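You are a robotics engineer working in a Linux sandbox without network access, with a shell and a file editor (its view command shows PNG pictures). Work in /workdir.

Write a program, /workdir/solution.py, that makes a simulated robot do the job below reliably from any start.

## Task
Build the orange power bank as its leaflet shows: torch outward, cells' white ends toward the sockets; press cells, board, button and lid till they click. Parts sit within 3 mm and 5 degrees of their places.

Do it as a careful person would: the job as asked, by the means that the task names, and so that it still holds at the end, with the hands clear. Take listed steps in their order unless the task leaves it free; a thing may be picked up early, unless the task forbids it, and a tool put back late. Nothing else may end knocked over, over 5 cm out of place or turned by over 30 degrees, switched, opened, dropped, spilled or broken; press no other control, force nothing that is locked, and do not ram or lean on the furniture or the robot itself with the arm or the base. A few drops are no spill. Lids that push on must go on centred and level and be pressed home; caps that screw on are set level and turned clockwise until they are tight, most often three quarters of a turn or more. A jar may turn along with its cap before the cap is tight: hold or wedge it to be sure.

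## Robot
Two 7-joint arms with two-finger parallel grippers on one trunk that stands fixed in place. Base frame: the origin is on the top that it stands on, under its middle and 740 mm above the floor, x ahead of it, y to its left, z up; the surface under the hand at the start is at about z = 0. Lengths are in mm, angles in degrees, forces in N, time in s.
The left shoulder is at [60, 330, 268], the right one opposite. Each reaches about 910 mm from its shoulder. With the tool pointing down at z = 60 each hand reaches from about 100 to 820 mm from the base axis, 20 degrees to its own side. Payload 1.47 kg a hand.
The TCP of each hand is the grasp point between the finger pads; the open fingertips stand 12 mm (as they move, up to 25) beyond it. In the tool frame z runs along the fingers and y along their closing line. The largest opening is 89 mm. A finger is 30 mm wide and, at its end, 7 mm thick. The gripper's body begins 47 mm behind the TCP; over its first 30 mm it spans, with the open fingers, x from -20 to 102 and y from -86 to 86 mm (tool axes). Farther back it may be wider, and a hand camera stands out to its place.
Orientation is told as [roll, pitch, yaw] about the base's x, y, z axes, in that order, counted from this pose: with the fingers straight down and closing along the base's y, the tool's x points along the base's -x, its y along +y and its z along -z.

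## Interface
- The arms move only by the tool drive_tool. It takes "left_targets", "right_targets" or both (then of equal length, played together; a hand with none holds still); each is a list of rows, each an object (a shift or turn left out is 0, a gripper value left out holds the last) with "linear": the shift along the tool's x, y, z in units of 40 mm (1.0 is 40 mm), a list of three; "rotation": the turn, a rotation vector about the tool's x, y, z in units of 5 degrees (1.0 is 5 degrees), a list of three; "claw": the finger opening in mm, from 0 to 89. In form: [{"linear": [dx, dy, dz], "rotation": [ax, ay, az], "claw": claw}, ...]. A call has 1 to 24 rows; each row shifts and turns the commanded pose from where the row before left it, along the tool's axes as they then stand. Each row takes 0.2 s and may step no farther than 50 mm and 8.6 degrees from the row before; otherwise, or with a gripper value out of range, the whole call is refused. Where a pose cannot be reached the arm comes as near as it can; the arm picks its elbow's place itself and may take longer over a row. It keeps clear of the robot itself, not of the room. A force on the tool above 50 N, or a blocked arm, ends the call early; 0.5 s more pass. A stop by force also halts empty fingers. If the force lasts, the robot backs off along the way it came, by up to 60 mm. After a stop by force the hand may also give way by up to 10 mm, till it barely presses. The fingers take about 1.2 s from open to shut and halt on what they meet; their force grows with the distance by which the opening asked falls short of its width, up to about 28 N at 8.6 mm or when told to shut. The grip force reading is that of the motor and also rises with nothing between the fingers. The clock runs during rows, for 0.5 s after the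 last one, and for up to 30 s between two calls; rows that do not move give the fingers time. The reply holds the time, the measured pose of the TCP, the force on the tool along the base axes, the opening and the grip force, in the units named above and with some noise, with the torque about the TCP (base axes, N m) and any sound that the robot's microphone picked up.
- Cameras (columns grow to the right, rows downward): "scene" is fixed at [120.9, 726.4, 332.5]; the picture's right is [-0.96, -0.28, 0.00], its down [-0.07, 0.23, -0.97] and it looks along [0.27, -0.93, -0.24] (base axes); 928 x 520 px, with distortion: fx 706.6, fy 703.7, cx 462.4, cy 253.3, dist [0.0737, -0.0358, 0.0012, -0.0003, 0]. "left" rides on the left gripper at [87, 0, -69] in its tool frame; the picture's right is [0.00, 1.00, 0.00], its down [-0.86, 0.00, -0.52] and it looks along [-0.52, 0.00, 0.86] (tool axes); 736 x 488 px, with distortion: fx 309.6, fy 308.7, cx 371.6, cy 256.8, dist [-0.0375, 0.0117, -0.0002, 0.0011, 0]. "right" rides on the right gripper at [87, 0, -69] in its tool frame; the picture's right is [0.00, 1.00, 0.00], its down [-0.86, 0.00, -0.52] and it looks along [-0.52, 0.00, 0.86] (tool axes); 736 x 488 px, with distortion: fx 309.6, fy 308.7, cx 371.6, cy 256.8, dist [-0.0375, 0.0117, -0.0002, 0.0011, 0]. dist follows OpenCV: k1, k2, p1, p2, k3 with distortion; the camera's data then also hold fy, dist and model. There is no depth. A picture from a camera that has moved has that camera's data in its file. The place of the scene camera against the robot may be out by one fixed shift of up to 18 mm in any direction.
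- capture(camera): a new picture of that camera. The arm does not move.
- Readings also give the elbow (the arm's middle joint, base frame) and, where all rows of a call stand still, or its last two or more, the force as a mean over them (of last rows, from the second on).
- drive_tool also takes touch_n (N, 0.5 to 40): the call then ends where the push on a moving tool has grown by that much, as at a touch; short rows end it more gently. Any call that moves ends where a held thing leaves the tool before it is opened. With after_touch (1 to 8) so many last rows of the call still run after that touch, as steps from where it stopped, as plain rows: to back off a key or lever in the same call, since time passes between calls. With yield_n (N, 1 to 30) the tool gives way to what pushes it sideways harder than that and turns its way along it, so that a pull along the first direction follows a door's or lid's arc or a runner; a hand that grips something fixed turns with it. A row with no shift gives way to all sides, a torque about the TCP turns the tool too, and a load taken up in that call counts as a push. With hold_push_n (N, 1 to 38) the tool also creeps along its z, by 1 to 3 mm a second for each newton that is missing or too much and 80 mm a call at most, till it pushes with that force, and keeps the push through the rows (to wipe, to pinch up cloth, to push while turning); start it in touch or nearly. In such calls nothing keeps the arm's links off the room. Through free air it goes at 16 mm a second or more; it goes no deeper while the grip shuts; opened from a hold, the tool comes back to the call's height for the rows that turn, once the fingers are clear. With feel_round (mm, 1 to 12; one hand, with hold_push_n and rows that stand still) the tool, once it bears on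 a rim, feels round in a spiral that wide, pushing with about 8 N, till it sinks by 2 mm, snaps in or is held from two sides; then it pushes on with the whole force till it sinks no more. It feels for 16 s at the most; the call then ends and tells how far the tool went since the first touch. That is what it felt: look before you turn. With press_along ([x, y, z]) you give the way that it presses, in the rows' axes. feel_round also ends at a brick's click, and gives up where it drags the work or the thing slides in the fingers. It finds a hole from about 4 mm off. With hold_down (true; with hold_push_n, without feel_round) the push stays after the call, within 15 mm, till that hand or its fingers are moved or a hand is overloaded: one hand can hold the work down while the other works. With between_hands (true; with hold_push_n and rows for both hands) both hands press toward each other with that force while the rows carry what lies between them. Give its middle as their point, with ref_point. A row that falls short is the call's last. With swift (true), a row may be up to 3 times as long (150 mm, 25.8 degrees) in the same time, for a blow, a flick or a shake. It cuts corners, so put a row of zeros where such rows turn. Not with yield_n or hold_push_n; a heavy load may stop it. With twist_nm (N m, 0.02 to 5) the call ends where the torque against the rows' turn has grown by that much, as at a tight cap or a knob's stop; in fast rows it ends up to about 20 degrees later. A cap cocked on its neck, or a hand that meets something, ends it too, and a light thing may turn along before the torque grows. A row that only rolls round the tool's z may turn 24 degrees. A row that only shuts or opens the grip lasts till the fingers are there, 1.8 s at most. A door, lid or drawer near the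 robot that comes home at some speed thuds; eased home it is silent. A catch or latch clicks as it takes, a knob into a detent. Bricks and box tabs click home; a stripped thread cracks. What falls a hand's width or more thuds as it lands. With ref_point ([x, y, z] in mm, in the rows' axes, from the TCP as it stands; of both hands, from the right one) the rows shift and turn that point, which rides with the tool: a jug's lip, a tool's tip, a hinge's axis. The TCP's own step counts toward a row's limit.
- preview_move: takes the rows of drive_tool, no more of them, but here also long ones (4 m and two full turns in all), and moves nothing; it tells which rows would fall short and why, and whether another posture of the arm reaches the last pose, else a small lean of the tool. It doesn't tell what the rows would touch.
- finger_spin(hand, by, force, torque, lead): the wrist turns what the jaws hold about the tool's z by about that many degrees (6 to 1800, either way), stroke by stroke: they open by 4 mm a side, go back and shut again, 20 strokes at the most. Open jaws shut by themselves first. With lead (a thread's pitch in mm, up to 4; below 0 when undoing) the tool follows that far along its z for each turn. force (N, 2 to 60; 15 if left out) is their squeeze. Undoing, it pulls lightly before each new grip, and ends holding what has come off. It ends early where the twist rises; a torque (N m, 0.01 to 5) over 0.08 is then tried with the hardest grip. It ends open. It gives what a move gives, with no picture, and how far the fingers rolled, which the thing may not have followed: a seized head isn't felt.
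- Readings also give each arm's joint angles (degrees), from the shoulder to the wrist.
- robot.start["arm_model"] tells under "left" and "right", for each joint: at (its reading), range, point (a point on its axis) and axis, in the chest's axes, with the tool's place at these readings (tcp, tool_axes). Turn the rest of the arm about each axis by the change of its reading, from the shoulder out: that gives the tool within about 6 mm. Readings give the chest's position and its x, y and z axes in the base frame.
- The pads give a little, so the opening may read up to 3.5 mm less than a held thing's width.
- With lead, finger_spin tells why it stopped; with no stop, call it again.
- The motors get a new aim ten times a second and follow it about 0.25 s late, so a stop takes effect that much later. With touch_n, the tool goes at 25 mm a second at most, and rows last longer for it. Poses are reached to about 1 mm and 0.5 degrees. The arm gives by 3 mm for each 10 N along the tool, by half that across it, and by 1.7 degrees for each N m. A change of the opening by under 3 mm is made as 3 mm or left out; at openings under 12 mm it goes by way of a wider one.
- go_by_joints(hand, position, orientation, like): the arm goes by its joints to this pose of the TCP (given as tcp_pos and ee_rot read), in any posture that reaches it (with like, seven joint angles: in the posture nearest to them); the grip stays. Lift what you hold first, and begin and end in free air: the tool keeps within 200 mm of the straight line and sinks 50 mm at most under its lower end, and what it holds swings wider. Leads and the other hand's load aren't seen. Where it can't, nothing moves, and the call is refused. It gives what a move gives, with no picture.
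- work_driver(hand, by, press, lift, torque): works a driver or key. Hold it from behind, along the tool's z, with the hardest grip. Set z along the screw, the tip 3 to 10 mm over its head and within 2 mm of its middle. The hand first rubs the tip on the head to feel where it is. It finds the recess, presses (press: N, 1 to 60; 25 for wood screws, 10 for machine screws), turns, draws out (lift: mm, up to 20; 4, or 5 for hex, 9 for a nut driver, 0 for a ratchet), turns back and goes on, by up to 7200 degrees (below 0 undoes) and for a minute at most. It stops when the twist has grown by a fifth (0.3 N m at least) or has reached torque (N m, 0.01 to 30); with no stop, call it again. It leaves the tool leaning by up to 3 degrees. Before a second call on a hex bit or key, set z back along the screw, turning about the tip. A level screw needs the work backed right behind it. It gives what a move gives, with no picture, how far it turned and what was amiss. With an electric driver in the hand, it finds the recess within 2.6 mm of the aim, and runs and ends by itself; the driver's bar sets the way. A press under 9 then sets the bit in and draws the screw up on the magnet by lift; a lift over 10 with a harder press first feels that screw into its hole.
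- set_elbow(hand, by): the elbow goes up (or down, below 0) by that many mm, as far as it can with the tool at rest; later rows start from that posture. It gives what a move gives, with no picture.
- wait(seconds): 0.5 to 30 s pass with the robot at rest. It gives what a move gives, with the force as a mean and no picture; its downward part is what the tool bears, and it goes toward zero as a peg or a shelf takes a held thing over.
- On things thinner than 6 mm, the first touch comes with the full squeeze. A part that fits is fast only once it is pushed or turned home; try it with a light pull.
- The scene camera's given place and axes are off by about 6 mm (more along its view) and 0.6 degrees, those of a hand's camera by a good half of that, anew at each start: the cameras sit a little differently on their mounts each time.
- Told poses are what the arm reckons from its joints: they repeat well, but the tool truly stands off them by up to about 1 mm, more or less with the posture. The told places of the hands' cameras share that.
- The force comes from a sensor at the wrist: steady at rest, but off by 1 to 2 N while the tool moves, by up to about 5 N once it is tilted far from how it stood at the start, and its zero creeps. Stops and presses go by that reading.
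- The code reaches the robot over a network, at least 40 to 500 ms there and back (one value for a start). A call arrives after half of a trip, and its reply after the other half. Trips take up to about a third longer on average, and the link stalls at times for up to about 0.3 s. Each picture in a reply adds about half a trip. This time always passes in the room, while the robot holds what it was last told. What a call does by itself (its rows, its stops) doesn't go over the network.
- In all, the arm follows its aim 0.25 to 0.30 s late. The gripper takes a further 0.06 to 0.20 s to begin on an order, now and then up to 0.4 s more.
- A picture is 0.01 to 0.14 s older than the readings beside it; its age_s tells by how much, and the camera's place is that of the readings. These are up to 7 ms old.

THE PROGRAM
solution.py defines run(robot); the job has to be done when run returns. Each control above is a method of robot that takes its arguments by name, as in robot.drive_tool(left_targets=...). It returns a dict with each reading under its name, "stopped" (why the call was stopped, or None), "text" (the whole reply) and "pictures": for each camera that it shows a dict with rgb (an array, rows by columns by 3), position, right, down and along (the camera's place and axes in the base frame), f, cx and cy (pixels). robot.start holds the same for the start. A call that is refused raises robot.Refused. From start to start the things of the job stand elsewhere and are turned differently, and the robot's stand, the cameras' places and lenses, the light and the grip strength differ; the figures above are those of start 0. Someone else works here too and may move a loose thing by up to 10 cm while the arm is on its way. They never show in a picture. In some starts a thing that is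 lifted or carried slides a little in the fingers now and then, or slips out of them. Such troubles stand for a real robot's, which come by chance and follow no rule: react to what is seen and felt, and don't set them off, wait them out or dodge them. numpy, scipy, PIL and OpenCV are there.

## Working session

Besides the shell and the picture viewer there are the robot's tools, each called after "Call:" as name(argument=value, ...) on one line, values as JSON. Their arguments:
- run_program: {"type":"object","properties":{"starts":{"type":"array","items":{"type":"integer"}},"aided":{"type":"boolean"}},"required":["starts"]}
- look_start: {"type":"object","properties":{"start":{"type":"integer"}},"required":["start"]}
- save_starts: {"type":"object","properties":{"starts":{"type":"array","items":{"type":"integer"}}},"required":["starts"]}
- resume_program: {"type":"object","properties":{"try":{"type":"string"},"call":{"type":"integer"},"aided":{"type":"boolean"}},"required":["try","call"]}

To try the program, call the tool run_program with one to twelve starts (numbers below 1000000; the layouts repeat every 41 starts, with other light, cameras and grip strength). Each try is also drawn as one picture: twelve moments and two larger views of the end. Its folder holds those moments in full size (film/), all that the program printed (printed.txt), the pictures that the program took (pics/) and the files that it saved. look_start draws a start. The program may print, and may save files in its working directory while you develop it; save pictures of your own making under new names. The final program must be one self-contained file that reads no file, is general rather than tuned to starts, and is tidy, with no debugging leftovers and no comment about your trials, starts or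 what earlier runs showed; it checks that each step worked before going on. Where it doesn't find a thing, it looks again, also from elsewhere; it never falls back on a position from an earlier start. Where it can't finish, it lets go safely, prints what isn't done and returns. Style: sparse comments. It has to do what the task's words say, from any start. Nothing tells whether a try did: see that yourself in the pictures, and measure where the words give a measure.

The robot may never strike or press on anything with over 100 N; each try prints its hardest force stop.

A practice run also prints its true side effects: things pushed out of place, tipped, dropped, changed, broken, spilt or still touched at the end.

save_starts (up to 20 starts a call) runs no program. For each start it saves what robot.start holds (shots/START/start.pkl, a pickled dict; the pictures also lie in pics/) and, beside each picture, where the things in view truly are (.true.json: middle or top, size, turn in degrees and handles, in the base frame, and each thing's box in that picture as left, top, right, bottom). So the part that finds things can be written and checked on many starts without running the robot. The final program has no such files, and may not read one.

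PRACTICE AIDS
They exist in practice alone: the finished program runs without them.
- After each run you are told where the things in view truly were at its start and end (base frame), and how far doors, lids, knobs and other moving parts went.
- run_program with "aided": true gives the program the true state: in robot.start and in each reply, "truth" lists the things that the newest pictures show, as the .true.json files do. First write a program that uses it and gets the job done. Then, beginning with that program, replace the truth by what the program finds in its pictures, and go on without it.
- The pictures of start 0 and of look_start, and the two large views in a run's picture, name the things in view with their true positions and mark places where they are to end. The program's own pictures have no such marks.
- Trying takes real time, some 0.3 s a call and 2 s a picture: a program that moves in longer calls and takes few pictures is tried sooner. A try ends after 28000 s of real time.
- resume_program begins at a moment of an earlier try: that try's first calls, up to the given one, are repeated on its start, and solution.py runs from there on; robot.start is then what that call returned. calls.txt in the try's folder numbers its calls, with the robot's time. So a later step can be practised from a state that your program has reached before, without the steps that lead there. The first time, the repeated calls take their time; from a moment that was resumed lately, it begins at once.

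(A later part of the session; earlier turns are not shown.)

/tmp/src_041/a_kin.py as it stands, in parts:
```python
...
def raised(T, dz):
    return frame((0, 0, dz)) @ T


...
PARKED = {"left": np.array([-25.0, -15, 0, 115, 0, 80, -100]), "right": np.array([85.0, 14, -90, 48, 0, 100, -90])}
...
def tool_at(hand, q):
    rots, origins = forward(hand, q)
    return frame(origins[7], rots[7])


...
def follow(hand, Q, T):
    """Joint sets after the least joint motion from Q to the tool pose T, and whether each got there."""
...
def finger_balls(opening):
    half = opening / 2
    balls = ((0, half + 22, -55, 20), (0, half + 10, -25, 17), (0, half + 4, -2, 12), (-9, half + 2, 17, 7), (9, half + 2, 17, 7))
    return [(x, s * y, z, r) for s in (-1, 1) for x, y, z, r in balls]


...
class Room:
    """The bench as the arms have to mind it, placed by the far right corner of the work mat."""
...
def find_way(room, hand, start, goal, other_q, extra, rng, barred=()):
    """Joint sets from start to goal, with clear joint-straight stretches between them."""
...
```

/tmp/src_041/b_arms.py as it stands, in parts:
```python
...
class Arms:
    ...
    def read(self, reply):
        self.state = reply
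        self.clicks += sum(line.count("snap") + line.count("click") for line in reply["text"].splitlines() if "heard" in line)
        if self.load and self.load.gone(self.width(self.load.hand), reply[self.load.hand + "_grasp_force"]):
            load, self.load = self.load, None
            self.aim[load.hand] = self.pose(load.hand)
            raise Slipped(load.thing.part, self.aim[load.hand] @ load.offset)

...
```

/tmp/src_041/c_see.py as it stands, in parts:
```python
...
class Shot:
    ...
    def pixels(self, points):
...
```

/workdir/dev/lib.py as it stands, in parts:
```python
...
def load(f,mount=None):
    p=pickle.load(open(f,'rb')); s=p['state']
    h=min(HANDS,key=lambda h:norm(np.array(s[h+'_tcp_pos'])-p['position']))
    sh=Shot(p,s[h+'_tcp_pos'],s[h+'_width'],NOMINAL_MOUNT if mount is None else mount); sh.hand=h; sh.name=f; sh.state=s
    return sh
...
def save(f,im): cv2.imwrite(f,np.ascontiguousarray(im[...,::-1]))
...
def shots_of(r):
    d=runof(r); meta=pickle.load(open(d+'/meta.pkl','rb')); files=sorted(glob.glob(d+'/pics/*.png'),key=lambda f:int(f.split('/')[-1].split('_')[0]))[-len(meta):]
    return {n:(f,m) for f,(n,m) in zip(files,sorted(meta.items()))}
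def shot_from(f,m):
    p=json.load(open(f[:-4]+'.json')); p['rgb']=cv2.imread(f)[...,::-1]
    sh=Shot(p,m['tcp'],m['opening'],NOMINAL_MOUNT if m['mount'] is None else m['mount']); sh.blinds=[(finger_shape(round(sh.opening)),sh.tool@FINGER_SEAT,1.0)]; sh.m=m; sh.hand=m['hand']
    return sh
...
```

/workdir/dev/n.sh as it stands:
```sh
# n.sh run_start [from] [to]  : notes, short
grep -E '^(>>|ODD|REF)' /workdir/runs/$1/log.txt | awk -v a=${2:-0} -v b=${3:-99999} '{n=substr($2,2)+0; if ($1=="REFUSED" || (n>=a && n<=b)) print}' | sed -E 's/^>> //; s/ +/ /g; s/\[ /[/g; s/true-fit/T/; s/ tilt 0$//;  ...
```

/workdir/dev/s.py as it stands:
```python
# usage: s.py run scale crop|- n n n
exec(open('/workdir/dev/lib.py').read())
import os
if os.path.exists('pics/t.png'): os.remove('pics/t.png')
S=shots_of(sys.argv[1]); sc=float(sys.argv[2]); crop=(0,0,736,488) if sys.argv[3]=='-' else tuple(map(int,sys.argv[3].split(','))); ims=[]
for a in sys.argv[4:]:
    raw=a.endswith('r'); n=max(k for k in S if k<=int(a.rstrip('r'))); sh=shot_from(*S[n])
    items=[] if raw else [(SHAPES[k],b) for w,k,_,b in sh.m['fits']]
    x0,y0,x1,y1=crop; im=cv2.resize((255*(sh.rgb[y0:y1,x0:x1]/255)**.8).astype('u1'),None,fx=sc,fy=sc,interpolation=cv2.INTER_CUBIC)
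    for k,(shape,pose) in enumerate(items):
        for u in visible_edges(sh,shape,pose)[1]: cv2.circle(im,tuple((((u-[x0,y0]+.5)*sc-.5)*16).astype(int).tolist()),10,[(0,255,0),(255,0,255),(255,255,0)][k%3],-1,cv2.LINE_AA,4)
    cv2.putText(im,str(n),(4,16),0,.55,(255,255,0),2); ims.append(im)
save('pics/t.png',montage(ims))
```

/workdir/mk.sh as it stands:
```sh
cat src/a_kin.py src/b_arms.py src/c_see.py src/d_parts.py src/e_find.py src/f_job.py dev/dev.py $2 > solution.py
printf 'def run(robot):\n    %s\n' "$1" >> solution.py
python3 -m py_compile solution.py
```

```bash
cd /workdir; cat > dev/k1.py <<'E'
exec(open('/workdir/dev/lib.py').read())
room=Room((506,-418))
a=np.array([18.9, 6.5, -18.7, 152.4, 47.0, 72.4, -163.2]); b=np.array([29.7, -29.6, -0.7, 170.5, 12.9, 49.6, -122.1]); c=np.array([29.3, -30.3, 0.4, 170.7, 11.6, 47.8, -119.1])
g=np.array([41.8,-14.2,27.9,162.1,-30.4,50.3,-39.9])
for s in range(3):
    way=find_way(room,'right',a,g,PARKED['left'],finger_balls(40),np.random.default_rng(s))
    for q in way: print(q,tool_at('right',q)[:3,3],np.abs(q-b).max(),np.abs(q-c).max())
    print()
for dz in (12.5,50,100,22.5,90,180): q=follow('right',g,raised(tool_at('right',g),dz))[0][0]; print(dz,q,np.abs(q-b).max(),np.abs(q-c).max())
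E
python3 dev/k1.py; grep -h -E "dq=(1[5-9]|[2-9][0-9]|[0-9]{3})\." runs/04[34]*/log.txt runs/03[5-9]*/log.txt| cut -c1-30,120-330 | head -20
```

```text
[  18.9    6.5  -18.7  152.4   47.    72.4 -163.2] [ 259.17 -180.84   67.89] 41.099999999999994 44.099999999999994
[ 33.26 -11.65  22.51 144.62 -12.11  56.56 -72.14] [284.74 -83.88 133.6 ] 49.95651450863265 46.95651450863265
[ 41.8 -14.2  27.9 162.1 -30.4  50.3 -39.9] [ 231.9  -146.89   71.13] 82.19999999999999 79.19999999999999

[  18.9    6.5  -18.7  152.4   47.    72.4 -163.2] [ 259.17 -180.84   67.89] 41.099999999999994 44.099999999999994
[ 44.63 -24.75  26.37 160.52 -22.27  59.03 -49.82] [ 231.9  -146.89  121.13] 72.28231792815205 69.28231792815205
[ 41.8 -14.2  27.9 162.1 -30.4  50.3 -39.9] [ 231.9  -146.89   71.13] 82.19999999999999 79.19999999999999

[  18.9    6.5  -18.7  152.4   47.    72.4 -163.2] [ 259.17 -180.84   67.89] 41.099999999999994 44.099999999999994
[ 35.19 -17.07  13.98 149.07 -19.06  54.16 -46.21] [ 319.27 -126.3   145.92] 75.89075283462091 72.89075283462091
[ 41.8 -14.2  27.9 162.1 -30.4  50.3 -39.9] [ 231.9  -146.89   71.13] 82.19999999999999 79.19999999999999

12.5 [ 42.86 -17.11  27.33 161.94 -27.88  52.37 -42.7 ] 79.40175470797314 76.40175470797314
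50 [ 44.63 -24.75  26.37 160.52 -22.27  59.03 -49.82] 72.28231792815205 69.28231792815205
100 [ 46.75 -31.92  24.01 156.77 -19.06  68.26 -56.28] 65.81862861423386 62.818628614233866
22.5 [ 43.55 -19.3   26.95 161.69 -26.13  54.11 -44.76] 77.33968131082545 74.33968131082545
90 [ 46.48 -30.71  24.41 157.66 -19.49  66.46 -55.14] 66.96168326208918 63.96168326208918
180 [ 47.58 -37.95  21.43 147.69 -17.93  81.52 -63.66] 58.44033913841814 55.44033913841814
#43 go_by_joints left {} t=85.] w=0.0 g=22.7 q=[65.4, 21.4, 10.5, 118.8, 8.9, 31.6, 129.4] dq=30.6 ['stopped (left hand): the held thing left the tool; the commanded pose is now the measured one']
#582 go_by_joints right {} t=901] w=0.0 g=21.2 q=[37.1, 1.5, -20.3, 100.5, 1.1, 68.5, -68.7] dq=17.7
#547 go_by_joints left {} t=71.0 g=22.6 q=[41.3, -2.1, -12.9, 121.6, -1.7, 60.5, -51.3] dq=17.1
#62 go_by_joints right {} t=101] w=0.0 g=23.0 q=[45.9, 61.8, -116.4, 169.8, -108.7, -61.1, -64.9] dq=172.9 ['stopped (right hand): the held thing left the tool; the commanded pose is now the measured one']
#378 go_by_joints right {} t=6.0] w=0.0 g=23.0 q=[31.2, 1.2, -16.0, 101.3, 2.8, 67.8, 15.0] dq=19.1
#212 go_by_joints right {} t=3] w=40.3 g=22.9 q=[29.7, -29.6, -0.7, 170.5, 12.9, 49.6, -122.1] dq=51.9 ['the right forearm leant on something, up to 27 N', 'stopped (right hand): the arm was blocked (forearm on something outside); the comman
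#213 go_by_joints right {} t=3 w=40.3 g=22.3 q=[29.3, -30.3, 0.4, 170.7, 11.6, 47.8, -119.1] dq=67.4 ['the right forearm leant on something, up to 31 N', 'stopped (right hand): the arm was blocked (forearm on something outside); the commande
#283 go_by_joints left {} t=41w=0.0 g=20.7 q=[22.2, -0.4, -0.1, 136.1, 10.9, 70.8, -163.8] dq=15.1
#284 go_by_joints left {} t=41 w=0.0 g=20.4 q=[22.1, -0.5, -0.2, 136.3, 10.9, 70.8, -163.9] dq=15.2
#307 go_by_joints right {} t=302] w=64.5 g=22.7 q=[60.4, -0.5, -10.3, 148.4, -0.4, 31.9, -16.5] dq=44.9
#308 go_by_joints right {} t=32] w=64.5 g=22.3 q=[60.3, -0.7, -10.1, 148.4, -0.5, 32.1, -16.4] dq=45.1
#216 go_by_joints left {} t=30.8 g=0.1 q=[66.7, -1.0, 1.5, 147.1, -0.1, 33.9, -28.3] dq=15.6
#217 go_by_joints left {} t=3030.8 g=0.0 q=[66.8, -0.9, 1.5, 146.9, -0.3, 34.0, -28.0] dq=15.6
#218 go_by_joints left {} t=30w=30.8 g=0.2 q=[66.6, -2.9, 1.7, 146.5, -0.2, 36.3, -28.1] dq=15.8
#219 go_by_joints left {} t=3030.8 g=0.1 q=[66.5, -1.0, 1.8, 146.9, -0.3, 34.1, -28.1] dq=15.9
#221 go_by_joints left {} t=3030.8 g=0.0 q=[65.8, -1.0, 2.3, 147.0, 0.1, 34.0, -28.4] dq=16.5
#223 go_by_joints left {} t=310.8 g=0.1 q=[65.0, -0.8, 3.3, 146.9, 0.1, 34.0, -28.4] dq=17.4
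#549 go_by_joints right {} t=7 w=36.8 g=0.1 q=[54.4, 16.2, -102.5, 153.9, 75.9, 29.8, -101.9] dq=42.4 ['stopped (right hand): the held thing left the tool; the commanded pose is now the measured one']
#118 go_by_joints right {} t=80.19] w=15.7 g=0.4 q=[97.4, 33.5, -97.3, 127.8, -63.9, -11.0, -75.4] dq=57.7 ['stopped (right hand): the force on the tool passed its limit at 73 N (the readings are from after the stop); the commanded pose is n
#119 go_by_joints right {} t=80.22] w=14.0 g=4.0 q=[98.9, 36.0, -102.6, 130.0, -69.4, -18.7, -74.5] dq=52.2 ['stopped (right hand): the force on the tool passed its limit at 77 N (the readings are from after the stop); the commanded pose is 
```

```bash
cd /workdir; python3 - <<'E'
s=open('dev/dev.py').read()
s=s.replace("""line+=f" dq={np.abs(np.array(k['like'])-o[h+'_joint angles']).max():.1f}\"""","""line+=f" dq={np.abs(np.array(k['like'])-o[h+'_joint angles']).max():.1f} like={np.round(k['like'],1).tolist()}\"""")
open('dev/dev.py','w').write(s)
E
W=170 sh dev/n.sh 044_start6 60 230 | grep -v -E "shell \[" | uniq -c -f1 | head -40; python3 dev/s.py 044_start6 1 - 75r 103r 108r 111; sh mk.sh 'attempt(Dev(robot),until=3)'
```

```text
      1 ODD #67 preview_move left ['left hand would fall short: row 5 (row 5: the arm would meet the other arm; short by 14.0 mm and 0.0 degrees; no clear posture reaches the las
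      1 #74 sight contact plate [-3.89 0.43 0.05 0 0 -1.18] 0.8 | T [-0.6 -0.5 -0.1] 0 tilt 7
      1 #77 shut contact plate [2.27 -0.1 0.36 0.1 0 -0.04] (2.2, 24.5, ([0.2, 0.2, 0.3])) 
      1 #84 load contact plate [0 0.16 -0.51 -0.71 0 0 ] 0.88 | T [-0.2 0.8 0.8] -0
      1 #89 down contact plate [-0.01 0.52 0.18 0.1 0 0.11] -1.5 
      1 #95 check contact plate [0.45 0.12 0.11 -0.07 0.19 -0.12] 0.93 | T [-0.1 1.1 0 ] -0
      1 #95 paint contact plate 0.97
      1 #95 ==== STEP 2 socket plate real 128s
      1 #95 plan socket plate left cost 123 price 18 [230.3 -379.75] lift 0.0
      1 #111 sight socket plate [-6.86 1.66 1.37 0 0 -0.08] 0.48 | T [-1.8 -0.4 -1.3] -0 tilt 7
      1 #111 again the socket plate is not where it was
      1 #128 stock 5 1 {}
      1 #128 plan relay left cost 155 price 66 [232.24 -372.42] lift 0.0
      1 ODD #133 preview_move left ["left hand would fall short: row 3, 4 (row 3: the arm would meet the robot's body; short by 6.0 mm and 0.0 degrees; no clear posture reaches t
      1 #145 sight lying socket plate [2.17 0.41 -0.39 -1.49 -0.85 -2.45] 0.66 | T [-0.4 0.3 -12.6] -4 tilt 7
      1 #145 way lying socket plate 1.54 [(0.01)]
      1 #145 again the socket plate lies the other way round
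      1 #145 plan relay left cost 137 price 72 [232.43 -373.36] lift 0.0
      1 ODD #148 preview_move left ['left hand would fall short: row 3, 4 (row 3: the arm would meet the other arm; short by 6.0 mm and 0.0 degrees; no clear posture reaches the 
      1 #160 sight lying socket plate [1.57 0.45 0.43 -0.91 1.97 2.73] 0.68 | T [-0.3 -1.9 -14.7] 174 tilt 7
      1 #160 way lying socket plate 1.57 [(-0.0)]
      1 #164 shut lying socket plate [0.3 -1.3 5.04 -0.14 0.24 0.25] (40.7, 27.7, ([0.1, 0 , 0.1])) 
      1 #172 down lying socket plate [-6.58 0.16 -11.22 -0.27 0 0.05] -4 
      1 #175 plan relay up right cost 345 price 187 [250 -168.] lift 0.0
      1 #186 calibrated right 0.98 [-1.23 -2.06 -1.61 0.01 -0.06 0.25]
      1 #204 sight lying socket plate [-2.99 0.32 -0.02 0 0 -5.2 ] 0.96 | T [-0.3 0.5 0 ] -0 tilt 90
      1 #204 way lying socket plate 1.84 [(-0.22)]
      1 #207 table lying socket plate [-1.96 0.32 0.15 0.22 0 -0.08] [0.3 -0.9 0.8] 
      1 #209 shut lying socket plate [-0.29 0.47 0.71 0.22 0 -0.08] (40.3, 22.4, ([0 , -0.9, 0 ])) 
      1 ODD #212 go_by_joints right ['the right forearm leant on something, up to 27 N', 'stopped (right hand): the arm was blocked (forearm on something outside); the commanded 
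      1 ODD #213 go_by_joints right ['the right forearm leant on something, up to 31 N', 'stopped (right hand): the arm was blocked (forearm on something outside); the commanded 
      1 ODD #214 go_by_joints right ['the right forearm leant on something, up to 21 N']
      1 #219 down lying socket plate [0.94 0.53 0.34 -0.18 -0.2 -0.12] -4 
      1 #222 plan socket plate left cost 64 price 0 [249.18 -167.07] lift 0.0
```

View /workdir/pics/t.png

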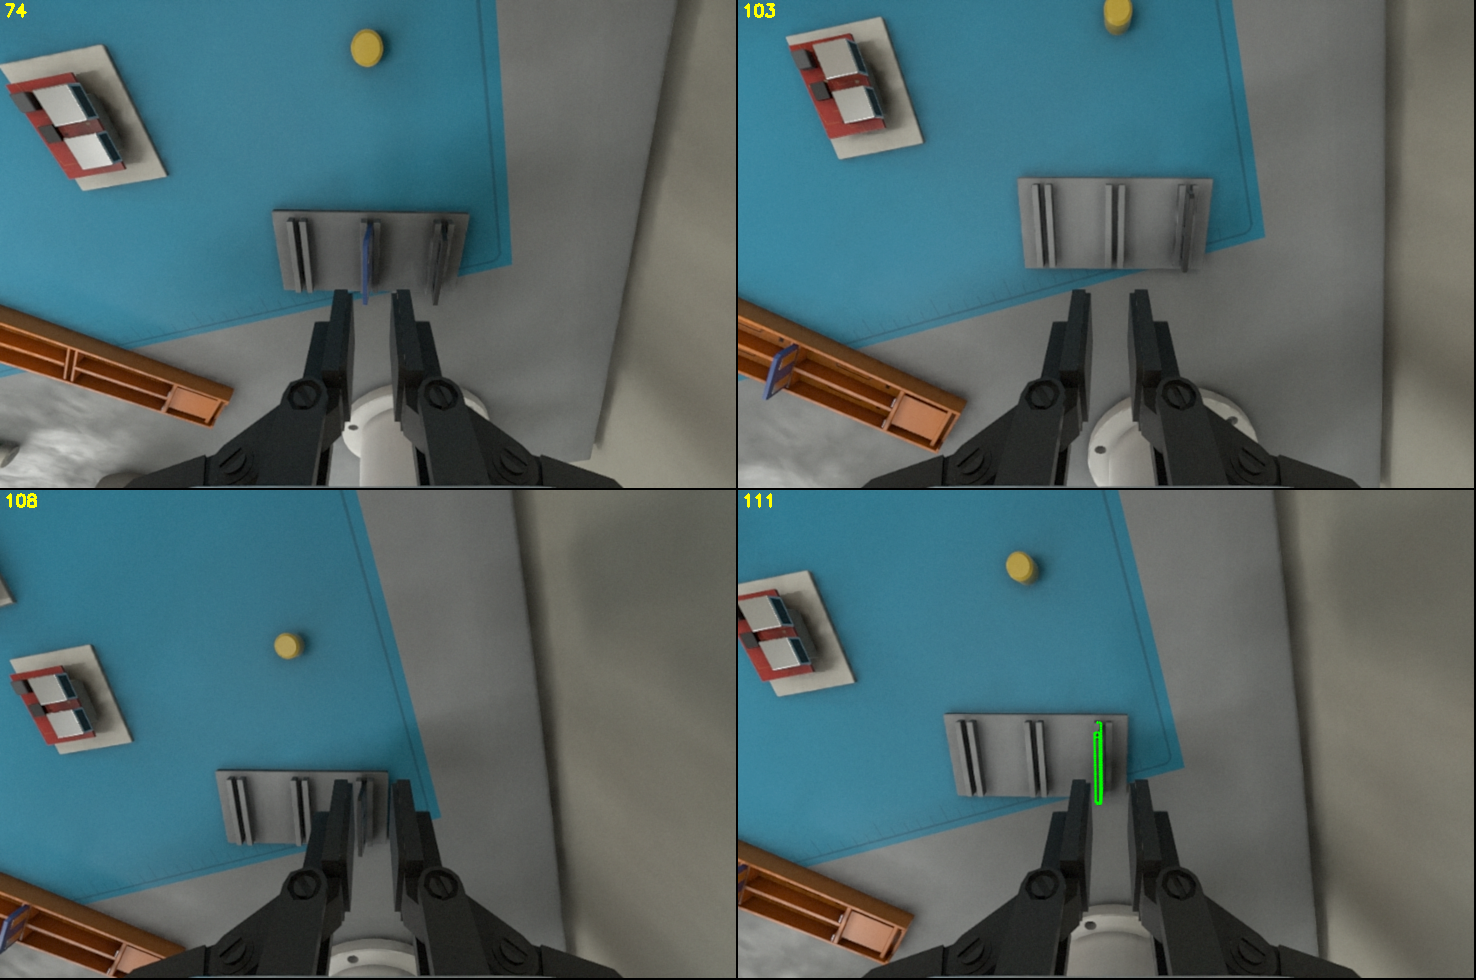

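```bash
cd /workdir; W=170 sh dev/n.sh 044_start6 0 60 | grep -v -E "shell \[" | uniq -c -f1 | head -40; grep -E '^#(3[0-9]|4[0-2]) ' runs/044_start6/log.txt | grep -v -E "wait|capture|preview" | sed -E 's/ q=.*//' | cut -c1-200; python3 - <<'E'
import pickle
m=pickle.load(open('/workdir/runs/044_start6/meta.pkl','rb'))
for k in sorted(m):
    if k<120: print(k,[(t['name'][-13:],t['centre'],t['tilt']) for t in m[k]['truth'] if 'plate' in t['name']])
E
```

```text
      1 #11 calibrated left 0.99 [-1.47 0.04 3.82 0.11 0.56 -0.06]
      1 #20 stock 3 1 {}
      1 #20 plan torch plate left cost 54 price 0 [251.42 -308.15] lift 0.0
      1 #35 sight torch plate [-1.33 0.85 0.69 0 0 -5.2 ] 0.94 | T [-0.5 1. -0.7] -0
      1 #35 lens 0.20538685 0.0027079277
      1 #38 shut torch plate [1.12 -1.08 0.35 -0.1 0 -0.04] (2.2, 24.5, ([-0.1, 0.3, -0.1])) 
      1 #45 load torch plate [0.01 -0.26 0.2 -0.85 0 0 ] 1.0 | T [0.3 0.5 -0.3] 1
      1 #52 down torch plate [0.67 0.6 -0.74 0 -0.1 -0.01] -1.5 
      1 #58 check torch plate [0.38 -0.11 0.15 -0.29 0 -0.07] 0.97 | T [0 0.2 -0.1] -0
      1 #58 paint torch plate 0.83
      1 #58 ==== STEP 1 contact plate real 91s
      1 #58 plan contact plate left cost 49 price 0 [241.12 -343.15] lift 0.0
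#30 drive_tool left {} t=55.3 p=[191.4, -337.4, 81.3] r=[-0.1, 0.0, 168.4] F=[0.1, 0.3, -0.1] M=[-0.03, 0.02, 0.0] w=14.8 g=0.0
#33 drive_tool left {} t=58.2 p=[252.0, -307.8, 81.8] r=[0.1, -0.1, 168.3] F=[-0.2, 0.0, 0.2] M=[0.01, -0.04, 0.0] w=14.8 g=0.1
#36 drive_tool left {} t=61.0 p=[253.9, -305.9, 61.5] r=[0.1, 0.0, 163.5] F=[0.1, 0.2, -0.1] M=[-0.03, 0.01, -0.01] w=14.8 g=0.1
#37 drive_tool left {'touch_n': 5} t=63.1 p=[253.9, -306.4, 39.9] r=[0.1, 0.0, 163.5] F=[0.1, 0.1, -0.1] M=[-0.01, 0.02, 0.0] w=14.8 g=0.1
#38 drive_tool left {} t=65.1 p=[253.9, -306.3, 39.8] r=[0.1, 0.0, 163.3] F=[-0.1, 0.3, -0.1] M=[-0.03, -0.02, -0.01] w=2.2 g=24.5
#39 drive_tool left {} t=66.9 p=[253.7, -306.0, 58.3] r=[0.1, 0.0, 163.3] F=[0.0, 0.2, 0.0] M=[-0.03, 0.0, -0.01] w=2.2 g=23.9
#40 drive_tool left {} t=68.0 p=[253.9, -306.0, 81.7] r=[0.1, 0.0, 163.3] F=[0.0, 0.4, -0.2] M=[-0.05, 0.0, 0.0] w=2.2 g=24.2
#41 go_by_joints left {} t=70.2 p=[271.7, -62.5, 79.4] r=[0.0, -0.1, 131.5] F=[-0.1, -0.1, 0.1] M=[0.03, -0.01, 0.0] w=2.2 g=24.8
5 [('e torch plate', [252.0, -306.0, 15.0], 0), ('contact plate', [241.0, -343.0, 15.0], 0), (' socket plate', [231.0, -379.0, 15.0], 0)]
8 [('e torch plate', [252.0, -306.0, 15.0], 0), ('contact plate', [241.0, -343.0, 15.0], 0), (' socket plate', [231.0, -379.0, 15.0], 0)]
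11 [('e torch plate', [252.0, -306.0, 15.0], 0), ('contact plate', [241.0, -343.0, 15.0], 0), (' socket plate', [231.0, -379.0, 15.0], 0)]
14 [('e torch plate', [252.0, -306.0, 15.0], 0), ('contact plate', [241.0, -343.0, 15.0], 0), (' socket plate', [231.0, -379.0, 15.0], 0)]
17 [('e torch plate', [252.0, -306.0, 15.0], 0), ('contact plate', [241.0, -343.0, 15.0], 0), (' socket plate', [231.0, -379.0, 15.0], 0), ('ey plate rest', [241.0, -343.0, 5.0], 0)]
20 [('e torch plate', [252.0, -306.0, 15.0], 0), ('contact plate', [241.0, -343.0, 15.0], 0), (' socket plate', [231.0, -379.0, 15.0], 0)]
27 [('e torch plate', [252.0, -306.0, 15.0], 0), ('contact plate', [241.0, -343.0, 15.0], 0), (' socket plate', [231.0, -379.0, 15.0], 0), ('ey plate rest', [241.0, -343.0, 5.0], 0)]
32 [('e torch plate', [252.0, -306.0, 15.0], 0), ('contact plate', [241.0, -343.0, 15.0], 0), (' socket plate', [231.0, -379.0, 15.0], 0), ('ey plate rest', [241.0, -343.0, 5.0], 0)]
35 [('e torch plate', [252.0, -306.0, 15.0], 0), ('contact plate', [241.0, -343.0, 15.0], 0), (' socket plate', [231.0, -379.0, 15.0], 0), ('ey plate rest', [241.0, -343.0, 5.0], 0)]
45 [('e torch plate', [271.0, -61.0, 54.0], 0), ('contact plate', [242.0, -340.0, 15.0], 7), (' socket plate', [231.0, -377.0, 15.0], 7)]
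48 [('e torch plate', [271.0, -62.0, 30.0], 0), ('contact plate', [242.0, -340.0, 15.0], 7), (' socket plate', [231.0, -377.0, 15.0], 7)]
58 [('e torch plate', [271.0, -63.0, 14.0], 0), ('contact plate', [242.0, -340.0, 15.0], 7), (' socket plate', [231.0, -377.0, 15.0], 7)]
65 [('e torch plate', [271.0, -63.0, 14.0], 0), ('contact plate', [242.0, -340.0, 15.0], 7), (' socket plate', [231.0, -377.0, 15.0], 7), ('ey plate rest', [242.0, -341.0, 5.0], 0)]
71 [('e torch plate', [271.0, -63.0, 14.0], 0), ('contact plate', [242.0, -340.0, 15.0], 7), (' socket plate', [231.0, -377.0, 15.0], 7), ('ey plate rest', [242.0, -341.0, 5.0], 0)]
74 [('e torch plate', [271.0, -63.0, 14.0], 0), ('contact plate', [242.0, -340.0, 15.0], 7), (' socket plate', [231.0, -377.0, 15.0], 7), ('ey plate rest', [242.0, -341.0, 5.0], 0)]
84 [('e torch plate', [271.0, -63.0, 14.0], 0), ('contact plate', [216.0, -111.0, 56.0], 0), (' socket plate', [232.0, -374.0, 15.0], 7), ('ey plate rest', [243.0, -339.0, 5.0], 0)]
87 [('e torch plate', [271.0, -63.0, 14.0], 0), ('contact plate', [216.0, -112.0, 31.0], 0), (' socket plate', [232.0, -374.0, 15.0], 7), ('ey plate rest', [243.0, -339.0, 5.0], 0)]
95 [('e torch plate', [271.0, -63.0, 14.0], 0), ('contact plate', [216.0, -111.0, 14.0], 0), (' socket plate', [232.0, -374.0, 15.0], 7), ('ey plate rest', [243.0, -339.0, 5.0], 0)]
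103 [('e torch plate', [271.0, -63.0, 14.0], 0), ('contact plate', [216.0, -111.0, 14.0], 0), (' socket plate', [232.0, -374.0, 15.0], 7), ('ey plate rest', [243.0, -339.0, 5.0], 0)]
108 [('e torch plate', [271.0, -63.0, 14.0], 0), ('contact plate', [216.0, -111.0, 14.0], 0), (' socket plate', [232.0, -374.0, 15.0], 7), ('ey plate rest', [243.0, -339.0, 5.0], 0)]
111 [('e torch plate', [271.0, -63.0, 14.0], 0), ('contact plate', [216.0, -111.0, 14.0], 0), (' socket plate', [232.0, -374.0, 15.0], 7), ('ey plate rest', [243.0, -339.0, 5.0], 0)]
116 [('e torch plate', [271.0, -63.0, 14.0], 0), ('contact plate', [216.0, -111.0, 14.0], 0), (' socket plate', [232.0, -374.0, 15.0], 7), ('ey plate rest', [243.0, -339.0, 5.0], 0)]
119 [('e torch plate', [271.0, -63.0, 14.0], 0), ('contact plate', [216.0, -111.0, 14.0], 0), (' socket plate', [232.0, -374.0, 15.0], 7), ('ey plate rest', [243.0, -339.0, 5.0], 0)]
```

Call:
run_program(starts=[6], aided=true)

```text
start 6: the program ran to its end; ended at 910 s after 515 calls; force stops 0; side effects: none; picture: runs/045_start6/film.png
truly, at the start (base frame, mm): orange bank shell middle [203.0, -122.0, 6.0], turned -138.0 degrees; white torch plate middle [252.0, -306.0, 15.0], turned -107.0 degrees; blue contact plate middle [241.0, -343.0, 15.0], turned -107.0 degrees; black socket plate middle [231.0, -379.0, 15.0], turned -107.0 degrees; grey foam pad middle [421.0, -204.0, 15.0], turned -94.0 degrees; grey foam pad middle [483.0, -208.0, 15.0], turned -94.0 degrees; green battery cell middle [335.0, 186.0, 9.0], turned -166.0 degrees; green battery cell middle [296.0, 121.0, 9.0], turned -111.0 degrees; green battery cell middle [370.0, 103.0, 11.0], turned -97.0 degrees; green battery cell middle [142.0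, 78.0, 9.0], turned -132.0 degrees; red power board middle [344.0, -237.0, 17.0], turned -97.0 degrees; yellow push button middle [336.0, -367.0, 7.0], turned 28.0 degrees; orange bank lid middle [441.0, 65.0, 7.0], turned -93.0 degrees; foam pad rest middle [452.0, -206.0, 7.0], turned -94.0 degrees; power board rest middle [344.0, -236.0, 7.0], turned -97.0 degrees; leaflet middle [619.0, -118.0, 133.0], turned -90.0 degrees
truly, at the end (base frame, mm): orange bank shell middle [62.0, -102.0, 6.0], turned -138.0 degrees; white torch plate middle [129.0, -41.0, 14.0], turned -138.0 degrees; blue contact plate middle [74.0, -91.0, 14.0], turned -138.0 degrees; black socket plate middle [232.0, -374.0, 15.0], turned -106.0 degrees; grey foam pad middle [421.0, -204.0, 15.0], turned -94.0 degrees; grey foam pad middle [483.0, -208.0, 15.0], turned -94.0 degrees; green battery cell middle [335.0, 186.0, 9.0], turned -166.0 degrees; green battery cell middle [296.0, 121.0, 9.0], turned -111.0 degrees; green battery cell middle [370.0, 103.0, 11.0], turned -97.0 degrees; green battery cell middle [142.0, 78.0, 9.0], turned -132.0 degrees; red power board middle [344.0, -237.0, 17.0], turned -97.0 degrees; yellow push button middle [336.0, -367.0, 7.0], turned 28.0 degrees; orange bank lid middle [441.0, 65.0, 7.0], turned -93.0 degrees; white cell rest middle [305.0, 45.0, 3.0], turned -90.0 degrees; purple back cover middle [325.0, 450.0, 35.0], turned -90.0 degrees; power board rest middle [344.0, -236.0, 7.0], turned -97.0 degrees
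TROUBLE the socket plate cannot be brought to its place
```

```bash
cd /workdir; W=150 sh dev/n.sh 045_start6 95 330 | grep -v -E "shell \[|would fall" | uniq -c -f1 | head -40; grep -m1 -A22 'again the socket' runs/045_start6/log.txt | grep -v '^#' | head -5;  grep -E '^   hunt' runs/045_start6/log.txt | head -14
```

```text
      1 #109 sight socket plate [-5.24 -1.82 -3.89 0 0 -4.04] 0.49 | T [1.8 0.2 3.9] 5 tilt 10
      1 #109 again the socket plate is not where it was
      1 #126 stock 5 1 {}
      1 #126 plan socket plate left cost 126 price 18 [232.25 -373.32] lift 0.0
      1 #142 sight socket plate [-0.77 0.27 1.23 0 0 -0.2 ] 0.46 | T [-0.7 -1.4 -0.1] -0 tilt 10
      1 #142 again the socket plate is not where it was
      1 #158 stock 5 1 {}
      1 #158 plan socket plate none
     20 #158 plan relay none
      1 #158 again the socket plate cannot be brought to its place
      1 #173 stock 5 1 {}
      1 #173 plan socket plate none
     20 #173 plan relay none
      1 #173 again the socket plate cannot be brought to its place
      1 #188 stock 5 1 {}
      1 #188 plan socket plate none
     20 #188 plan relay none
      1 #188 again the socket plate cannot be brought to its place
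      1 #203 stock 5 1 {}
      1 #203 plan socket plate none
     20 #203 plan relay none
      1 #203 again the socket plate cannot be brought to its place
      1 #218 stock 5 1 {}
      1 #218 plan socket plate none
      1 #218 plan shell -20 0 0 left cost 12 price 0 [203.21 -121.69] lift 0.0
      1 #241 plan socket plate none
      1 #241 plan shell -20 0 0 left cost 2 price 0 [183.21 -121.69] lift 0.0
      1 #264 plan socket plate none
      1 #264 plan shell -20 0 0 left cost 3 price 0 [163.21 -121.69] lift 0.0
      1 #286 plan socket plate none
      1 #286 plan shell -20 0 0 left cost 6 price 0 [143.21 -121.69] lift 0.0
      1 #308 plan socket plate none
      1 #308 plan shell -20 0 0 left cost 10 price 0 [123.21 -121.69] lift 0.0
      1 #330 again the socket plate cannot be brought to its place
>> #109 again the socket plate is not where it was
   find shell 0.64 0.93 [ 203.36 -121.6     0.15]
   find shell 0.62 0.49 [442.27  66.34  -0.01]
   find cell rest 0.97 0.95 [305.29  44.87  -0.05]
   find cell rest 0.65 0.39 [ 475.3  -207.37    0.01]
   hunt socket plate 1.00 0.64 [ 232.24 -373.31    2.87]
   hunt socket plate 1.00 0.64 [ 232.24 -373.31    2.88]
   hunt socket plate 1.00 0.00 [ 133.19 -184.32    2.33]
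   hunt socket plate 1.00 0.00 [ 134.79 -186.26    2.26]
   hunt socket plate 0.99 0.64 [ 232.25 -373.31    2.89]
   hunt socket plate 0.92 0.45 [  66.   -490.15   -0.56]
   hunt socket plate 0.92 0.27 [  60.37 -492.01    4.23]
   hunt lying socket plate 0.89 0.26 [ 232.26 -377.29    7.35]
   hunt socket plate 0.85 0.64 [ 232.25 -373.32    2.86]
   hunt lying socket plate 0.82 0.31 [ 232.89 -372.46   12.34]
   hunt lying socket plate 0.78 0.37 [ 232.3  -372.94   12.75]
   hunt socket plate 0.77 0.11 [ 376.2  -490.03   -0.68]
   hunt socket plate 0.74 0.16 [ 397.14 -490.2    -0.69]
   hunt lying socket plate 0.61 0.08 [ 245.14 -337.97    0.45]
```

```bash
cd /workdir; cat src/c_see.py
```

```text
# ---------------------------------------------------------------- shapes

class Solid:
    """A convex prism: an anticlockwise outline drawn out along one axis."""

    def __init__(self, outline, low, high, axis=2, paint="orange", smooth=False):
        outline, n = np.asarray(outline, float), len(outline)
        order = np.argsort([(axis + 1) % 3, (axis + 2) % 3, axis])
        side = unit(np.roll(outline, -1, 0) - outline)
        self.corners = np.vstack([np.c_[outline, np.full(n, h)] for h in (low, high)])[:, order]
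        self.normals = np.vstack([np.c_[side[:, 1], -side[:, 0], np.zeros(n)], -UP, UP])[:, order]
        self.offsets = (self.corners @ self.normals.T).max(0)
        self.paint = paint
        self.edges = []
        for i in range(n):
            j = (i + 1) % n
            self.edges += [(i, j, i, n, False), (n + i, n + j, i, n + 1, False), (j, n + j, i, j, smooth)]

    def moved(self, T):
        solid = copy.copy(self)
        solid.corners, solid.normals = apply(T, self.corners), self.normals @ T[:3, :3].T
        solid.offsets = (solid.corners @ solid.normals.T).max(0)
        return solid


def box(x, y, z, paint="orange"):
    (x0, x1), (y0, y1) = sorted(x), sorted(y)
    return Solid([(x0, y0), (x1, y0), (x1, y1), (x0, y1)], min(z), max(z), 2, paint)


def drum(radius, span, axis, paint, centre=(0, 0), sides=24):
    a = np.linspace(0, 2 * np.pi, sides, endpoint=False)
    return Solid(radius * np.c_[np.cos(a), np.sin(a)] + centre, *sorted(span), axis, paint, smooth=True)


def slab(u, v, cut, span, axis, paint, facets=1):
    """A rectangle with its corners cut or rounded, drawn out along an axis."""
    outline = []
    for k, centre in enumerate([(u[1] - cut, v[1] - cut), (u[0] + cut, v[1] - cut), (u[0] + cut, v[0] + cut), (u[1] - cut, v[0] + cut)]):
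        a = np.radians(90 * k + np.linspace(0, 90, facets + 1))
        outline += list(centre + cut * np.c_[np.cos(a), np.sin(a)])
    return Solid(outline, *sorted(span), axis, paint, smooth=facets > 1)


class Shape:
    """Solids, with points along those of their edges that can show. Blinds only hide."""

    def __init__(self, solids, spacing=2.0, blinds=()):
        self.solids = solids
        every = list(solids) + list(blinds)
        self.normals = np.vstack([s.normals for s in every])
        self.offsets = np.concatenate([s.offsets for s in every])
        self.firsts = np.cumsum([0] + [len(s.offsets) for s in every[:-1]])
        self.corners = np.vstack([s.corners for s in solids])
        self.hull = np.vstack([s.corners for s in every])
        rows, base = [], 0
        for k, s in enumerate(solids):
            for a, b, f, g, smooth in s.edges:
                count = max(1, int(round(norm(s.corners[a] - s.corners[b]) / spacing)))
                rows += [(base + a, base + b, self.firsts[k] + f, self.firsts[k] + g, smooth, k, (i + 0.5) / count) for i in range(count)]
            base += len(s.corners)
        rows = np.array(rows)
        a, b, f, g = rows[:, :4].astype(int).T
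        points = self.corners[a] + rows[:, 6:] * (self.corners[b] - self.corners[a])
        beside = [self.distance(points + 0.08 * (p * self.normals[f] + q * self.normals[g])) < 0 for p, q in ((1, -1), (-1, 1), (1, 1))]
        keep = ~np.any(beside, 0)
        self.ends, self.share, self.points = np.c_[a, b][keep], rows[keep, 6:], points[keep]
        self.tangents = unit(self.corners[b] - self.corners[a])[keep]
        self.faces = np.stack([self.normals[f], self.normals[g]], 1)[keep]
        self.smooth = rows[keep, 4] > 0
        self.paints = np.array([s.paint for s in solids])[rows[keep, 5].astype(int)]

    def distance(self, points):
        return np.maximum.reduceat(points @ self.normals.T - self.offsets, self.firsts, 1).min(1)

    def hides(self, eye, points, margin=-0.05):
        """Whether the shape, grown by the margin, stands between the eye and each point."""
        out = (points @ self.normals.T - self.offsets - margin).astype(np.float32)
        rate = ((eye - points) @ self.normals.T).astype(np.float32)
        rate[rate == 0] = 1e-6
        t = -out / rate
        enter = np.maximum.reduceat(np.where(rate < 0, t, 0), self.firsts, 1)
        leave = np.minimum.reduceat(np.where(rate > 0, t, 1), self.firsts, 1)
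        return (enter < leave).any(1)


# ---------------------------------------------------------------- cameras

NOMINAL_MOUNT = frame((86.8, 0, -68.8), turn_about(1, -31.15) @ turn_about(2, 90))


def sample(image, uv):
    grid = uv.reshape(len(uv), -1, 2).astype(np.float32)
    return cv2.remap(image, grid, None, cv2.INTER_LINEAR, borderMode=cv2.BORDER_REPLICATE).reshape(uv.shape[:-1] + (3,))


class Shot:
    """A hand camera's picture, with the tool's pose and opening as it was taken."""

    def __init__(self, picture, tcp, opening, mount):
        self.rgb = np.asarray(picture["rgb"], np.float32)
        axes = Rotation.from_matrix(np.array([picture[k] for k in ("right", "down", "along")], float).T).as_matrix()
        self.tool = frame(tcp, axes @ NOMINAL_MOUNT[:3, :3].T)
        self.camera = self.tool @ mount
        self.opening = opening
        self.focal = np.array([picture["f"], picture.get("fy", picture["f"])], float)
        self.centre = np.array([picture["cx"], picture["cy"]], float)
        self.dist = np.array(picture.get("dist", np.zeros(5)), float)
        self.size = np.array(self.rgb.shape[1::-1])
        self.blinds = []

    def among(self, things, margin=0.25):
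        shot = copy.copy(self)
        shot.blinds = self.blinds + [(thing.shape, thing.pose, margin) for thing in things]
        return shot

    def pixels(self, points):
        c = (points - self.camera[:3, 3]) @ self.camera[:3, :3]
        x, y = np.moveaxis(np.clip(c[..., :2] / np.maximum(c[..., 2:], 1), -2.5, 2.5), -1, 0)
        k1, k2, p1, p2, k3 = self.dist
        r = np.minimum(x * x + y * y, 3)
        gain = 1 + r * (k1 + r * (k2 + r * k3))
        return np.stack([x * gain + 2 * p1 * x * y + p2 * (r + 2 * x * x),
                         y * gain + p1 * (r + 2 * y * y) + 2 * p2 * x * y], -1) * self.focal + self.centre

    def colours(self, uv):
        return sample(self.rgb, uv)

    def shows(self, points):
        uv = self.pixels(points)
        seen = ((uv > 4) & (uv < self.size - 5)).all(1)
        for shape, pose, margin in self.blinds:
            back = inv(pose)
            seen[seen] = ~shape.hides(apply(back, self.camera[:3, 3]), apply(back, points[seen]), margin)
        return seen


# ---------------------------------------------------------------- fitting

HUES = {"orange": (50, 17), "red": (27, 15), "yellow": (80, 16), "green": (168, 24), "blue": (258, 17), "mat": (220, 18)}

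TONES = {"chalk": (75, 110, 900, 999), "foam": (45, 60, 100, 125), "soot": (-9, 0, 55, 75)}  # greys, where the mat shows 90


def ramp(value, low, high):
    return np.clip((value - low) / (high - low), 0, 1)


def likeness(rgb, paint):
    """How well colours go with a paint, from 0 to 1, in light or shade."""
    r, g, b = np.moveaxis(rgb, -1, 0)
    total = r + g + b + 30
    u, v = (r - g) / total, ((r + g) / 2 - b) / total
    chroma = np.hypot(u, v)
    if paint in HUES:
        hue, spread = HUES[paint]
        return ramp(chroma, 0.06, 0.13) * ramp(np.abs(wrap(np.degrees(np.arctan2(v, u)) - hue)), 1.3 * spread, 0.7 * spread)
    if paint == "black":
        return ramp(total, 260, 150)
    if paint in TONES:
        return ramp(chroma, 0.16, 0.09) * np.interp(rgb.mean(-1), TONES[paint], (0, 1, 1, 0))
    return ramp(chroma, 0.16, 0.09) if paint in ("white", "grey") else np.ones_like(total)


def visible_edges(shot, shape, pose):
    """The edge points in view: their indices, pixels, outward normals and whether they are on the outline."""
    eye = apply(inv(pose), shot.camera[:3, 3])
    sight = unit(eye - shape.points)
    facing = (shape.faces * sight[:, None]).sum(2)
    rim = facing.min(1) <= 0
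    index = np.flatnonzero((facing.max(1) > 0) & (rim | ~shape.smooth) & (np.abs((sight * shape.tangents).sum(1)) < 0.95))
    index = index[~shape.hides(eye, shape.points[index])]
    index = index[shot.shows(apply(pose, shape.points[index]))]
    points = shape.points[index]
    side = unit(np.cross(sight[index], shape.tangents[index]))
    side *= np.where((side * shape.faces[index].sum(1)).sum(1) < 0, -1, 1)[:, None]
    uv, ahead, aside = (shot.pixels(apply(pose, p)) for p in (points, points + 0.1 * shape.tangents[index], points + 0.1 * side))
    normal = unit(ahead - uv)[:, ::-1] * [1, -1]
    normal *= np.where((normal * (aside - uv)).sum(1) < 0, -1, 1)[:, None]
    return index, uv, normal, rim[index] & ~shape.hides(eye, eye + 3 * (points + 0.7 * side - eye))


def edge_evidence(shot, shape, pose, reach):
    """Per edge point: how it moves across its edge with the pose, and places and strengths of edges near it."""
    index, uv, normal, outline = visible_edges(shot, shape, pose)
    keep = outline | (shape.paints[index] != "black")
    index, uv, normal, outline = index[keep], uv[keep], normal[keep], outline[keep]
    steps = np.arange(-reach - 2, reach + 2.1, 0.5)
    if len(index) < 4:
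        return np.zeros((0, 6)), *np.zeros((2, 0, len(steps) - 8)), np.zeros(0)
    along = normal[:, None, None, ::-1] * [1, -1] * np.arange(-2.5, 3)[:, None]
    colours = shot.colours(uv[:, None, None] + steps[:, None, None] * normal[:, None, None] + along).mean(2)
    slope = norm(colours[:, 2:] - colours[:, :-2])
    left, mid, right = slope[:, 2:-4], slope[:, 3:-3], slope[:, 4:-2]
    top = (mid > left) & (mid >= right)
    places = steps[4:-4] + top * 0.25 * (left - right) / np.minimum(left - 2 * mid + right, -1e-9)
    inside, outside = colours[:, :-8], colours[:, 8:]
    contrast = (0.6 * mid + 0.15 * norm(outside - inside)) / (colours[:, 4:-4].mean(2) + 30)
    lighter = (inside - outside).sum(2) / ((inside + outside).sum(2) + 60)
    fitting = np.ones(top.shape)
    for paint in set(shape.paints[index]):
        rows = shape.paints[index] == paint
        near, far = likeness(inside[rows], paint), likeness(outside[rows], paint)
        if paint == "black":
            step = near * ramp(-lighter[rows], 0, 0.1)
        elif paint == "white":
            step = near * np.maximum(ramp(lighter[rows], -0.02, 0.08), 1 - far)
        else:
            step = near * (1 - (0.75 if paint in HUES else 0.3) * far)
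        fitting[rows] = np.where(outline[rows, None], step, np.maximum(near, far))
    strength = top * contrast ** 2 / (contrast ** 2 + 0.1 ** 2) * (0.08 + 0.92 * fitting)
    moved = [shot.pixels(apply(pose @ twist(0.01 * d), shape.points[index])) for d in np.eye(6)]
    return ((np.array(moved) - uv) * normal).sum(2).T / 0.01, places, strength, np.where(outline, 1.0, 0.5)


def best_offset(J, strength, weight, sigma, reach):
    """Searches the prior's range for the twist that brings most points onto edges."""
    rng = np.random.default_rng(1)
    leverage = (J @ np.linalg.inv(J.T @ J / len(J) + np.diag(1 / sigma ** 2)) * J).sum(1)
    some = np.argsort(rng.uniform(size=len(J)) / (leverage + 1e-6))[:300]
    weight = weight * (leverage + 0.5) ** (0.8 if len(J) <= 300 else 0.4)
    J, strength, weight = J[some], strength[some], weight[some]
    tries = np.vstack([np.zeros(6), 1.2 * sigma * rng.normal(size=(900, 6))])
    blur = max(reach / 6, 1.5)
    while True:
        kernel = np.exp(-0.5 * (np.arange(-6 * blur, 6 * blur + 0.1) / (2 * blur)) ** 2)
        spread = ndimage.grey_dilation(np.log(strength + 1e-3), structure=np.log(kernel)[None], mode="constant", cval=-9)
        cell = np.clip(np.rint(2 * (tries @ J.T + reach)), 0, strength.shape[1] - 1).astype(int)
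        score = np.exp(spread)[np.arange(len(J)), cell] @ weight / weight.sum() - 0.006 * ((tries / sigma) ** 2).sum(1)
        best = tries[np.argsort(-score)[:30]]
        if blur <= 1.0:
            return best[0]
        jitter = np.linalg.cholesky(np.linalg.inv(J.T @ J / len(J) / (0.6 * blur) ** 2 + np.diag(4 / sigma ** 2)))
        tries = np.vstack([best, np.repeat(best, 15, 0) + rng.normal(size=(450, 6)) @ jitter.T])
        blur = max(1.0, np.round(1.3 * blur) / 2)


def fit(views, guess, sigma, search=True):
    """The pose near the guess whose edges suit the (shot, shape) views best, and the share of edges found.

    sigma says how far off the guess may be, along and about its own axes."""
    sigma, x = np.array(sigma, float), np.zeros(6)
    reach, share = 3, 0.0
    if search:
        J = np.vstack([edge_evidence(shot, shape, guess, 0)[0] for shot, shape in views])
        reach = int(np.clip(2.5 * np.percentile(norm(J * sigma), 80), 4, 40)) if len(J) else 4
    for stage in range(4):
        found = [edge_evidence(shot, shape, guess @ twist(x), reach) for shot, shape in views]
        J, places, strength, weight = (np.concatenate(part) for part in zip(*found))
        if len(J) < 8:
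            return guess, 0.0
        if search and stage == 0:
            x, reach = best_offset(J, strength, weight, sigma, reach), 4
            continue
        trust = np.concatenate([np.full(len(f[0]), min(1.0, 70 / max(len(f[0]), 1))) for f in found])
        step = np.zeros(6)
        for blur in ((1.6, 1.3, 1.1), (1.2, 1.0, 0.9), (0.9, 0.8, 0.8))[max(stage - 1, 0)]:
            pull = strength * np.exp(-0.5 * ((places - (J @ step)[:, None]) / blur) ** 2)
            total = pull.sum(1)
            w = trust * total / (total + 0.3)
            target = (pull * places).sum(1) / (total + 1e-9)
            step = np.linalg.solve((J.T * w) @ J + np.diag(1 / sigma ** 2), (J.T * w) @ target - x / sigma ** 2)
        x = x + step
        share = ramp(total, 0.05, 0.4) @ weight / weight.sum()
    return guess @ twist(x), share
```

```bash
cd /workdir; W=150 sh dev/n.sh 044_start6 633 1000 | grep -v -E "shell \[|would fall|stock" | uniq -c -f1 | head -32; python3 - <<'E'
exec(open('/workdir/dev/lib.py').read())
ims=[]
for run,ns in (('044_start4',(511,516,519,543,548)),('044_start7',(490,495,498)),('044_start6',(741,746,749,772,777,780,800,805,808))):
    S=shots_of(run)
    for n in ns:
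        n=max(k for k in S if k<=n); sh=shot_from(*S[n]); t=[t for t in sh.m['truth'] if 'button' in t['name']]
        if not t: continue
        u,v=sh.pixels(np.array(t[0]['centre'],float)).astype(int)
        im=cv2.resize(cv2.getRectSubPix(sh.rgb.astype('u1'),(56,56),(float(u),float(v))),None,fx=4,fy=4,interpolation=cv2.INTER_CUBIC); cv2.putText(im,'%s %d t%d'%(run[-1],n,t[0]['tilt']),(4,16),0,.5,(255,255,0),1); ims.append(im)
while len(ims)%6: ims.append(ims[0]*0)
save('pics/t.png',np.vstack([np.hstack(ims[i:i+6]) for i in range(0,len(ims),6)]))
E
```

```text
      1 ODD #633 drive_tool right ['heard: thud']
      1 #633 DROP button way 0.52 [479. -232. 192.] ([491.0, -300.0, 6.0], 90)
      1 #633 again the button slipped out of the fingers
      1 #651 plan button right cost 147 price 0 [494.19 -300.28] lift 0.0
      1 #666 sight button [-0.26 0 -2.91 0 0 0 ] 0.4 | T [0.6 -0.8 2.9] 140 tilt 90
      1 #666 again the button is not where it was
      1 #684 plan button right cost 151 price 0 [495.31 -301.94] lift 0.0
      1 #699 sight button [3.23 1.47 -1.35 0 0 0 ] 0.27 | T [3.2 1.1 1.3] -175 tilt 90
      1 #699 again the button is not where it was
      1 #730 plan relay right cost 122 price 18 [494.45 -302.09] lift 0.0
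      1 #745 sight lying button [0.53 0.06 -0.81 0 -4.62 1.36] 0.95 | T [0.5 0.6 0.7] -90 tilt 90
      1 #748 shut lying button [0.5 -0.24 0.37 0.13 -0.03 0.11] (11.8, 18.9, ([-0.5, 0 , -0.8])) 
      1 #755 down lying button [-0.77 -0.58 1.05 -0.1 0.1 0.01] -4 
      1 #758 plan relay up right cost 277 price 187 [250 -168.] lift 0.0
      1 #770 sight lying button [-0.6 -0.26 -0.56 0 0 0 ] 0.88 | T [0.3 0.6 -0.4] 90 tilt 90
      1 #773 shut lying button [0.13 -0.29 0.15 -0.1 0.2 0.06] (11.8, 20.5, ([-1.1, -0.1, 0 ])) 
      1 #781 down lying button [0 -0.04 -0.62 -0.16 -0.1 0.1 ] -4 
      1 #784 plan button left cost 65 price 0 [254.54 -164.13] lift 0.0
      1 #797 sight button [1.53 -0.06 0.49 0 0 0 ] 0.96 | T [0.3 0.2 -0.5] -82 tilt 180
      1 #800 shut button [-0.02 0.27 0.18 -0.1 -0.1 -0.09] (11.8, 19.8, ([-0.1, 0.4, 0.2])) 
      1 #807 load button [1.38 0 -0.87 0 -0.4 0 ] 0.99 | T [1. 0.9 0.8] -82 tilt 180
      1 #812 down button [-0.49 0.19 -0.66 0 -0.1 0.29] -1.5 
      1 #818 check button [1.12 0.23 0.1 0 0 0 ] 0.99 | T [0.9 1.1 0.3] -82 tilt 180
      1 #818 paint button 0.97
      1 #823 touch button [-0.34 0.47 -1.22 0 -0.1 -0.22] [-0.6 0.2 0.9] 
      1 #836 pressed button [-1.35 1.97 -0.22 -2.2 -1.1 -0.24] (([-0.5, 1.4, 46.1]), 0) 
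      1 #842 touch button [0.19 0.01 -1.12 0 -0.1 -0.22] [0 0.5 1.2] 
      1 #856 pressed button [-1.28 2.04 -0.42 -2.5 -1.3 -0.24] (([-0.5, -1.5, 46.5]), 0) 
      1 #858 again the button does not click
      1 #858 plan button left cost 17 price 0 [153.75 -161.22] lift 0.0
      1 #874 sight button [-0.87 -5.32 1.09 0 0 0 ] 0.98 | T [0 0.6 -0.7] -86 tilt 180
      1 #877 shut button [-0.42 -0.2 0.04 0 -0.1 -0.12] (11.8, 19.3, ([-0.1, -0.1, 0.3])) 
```

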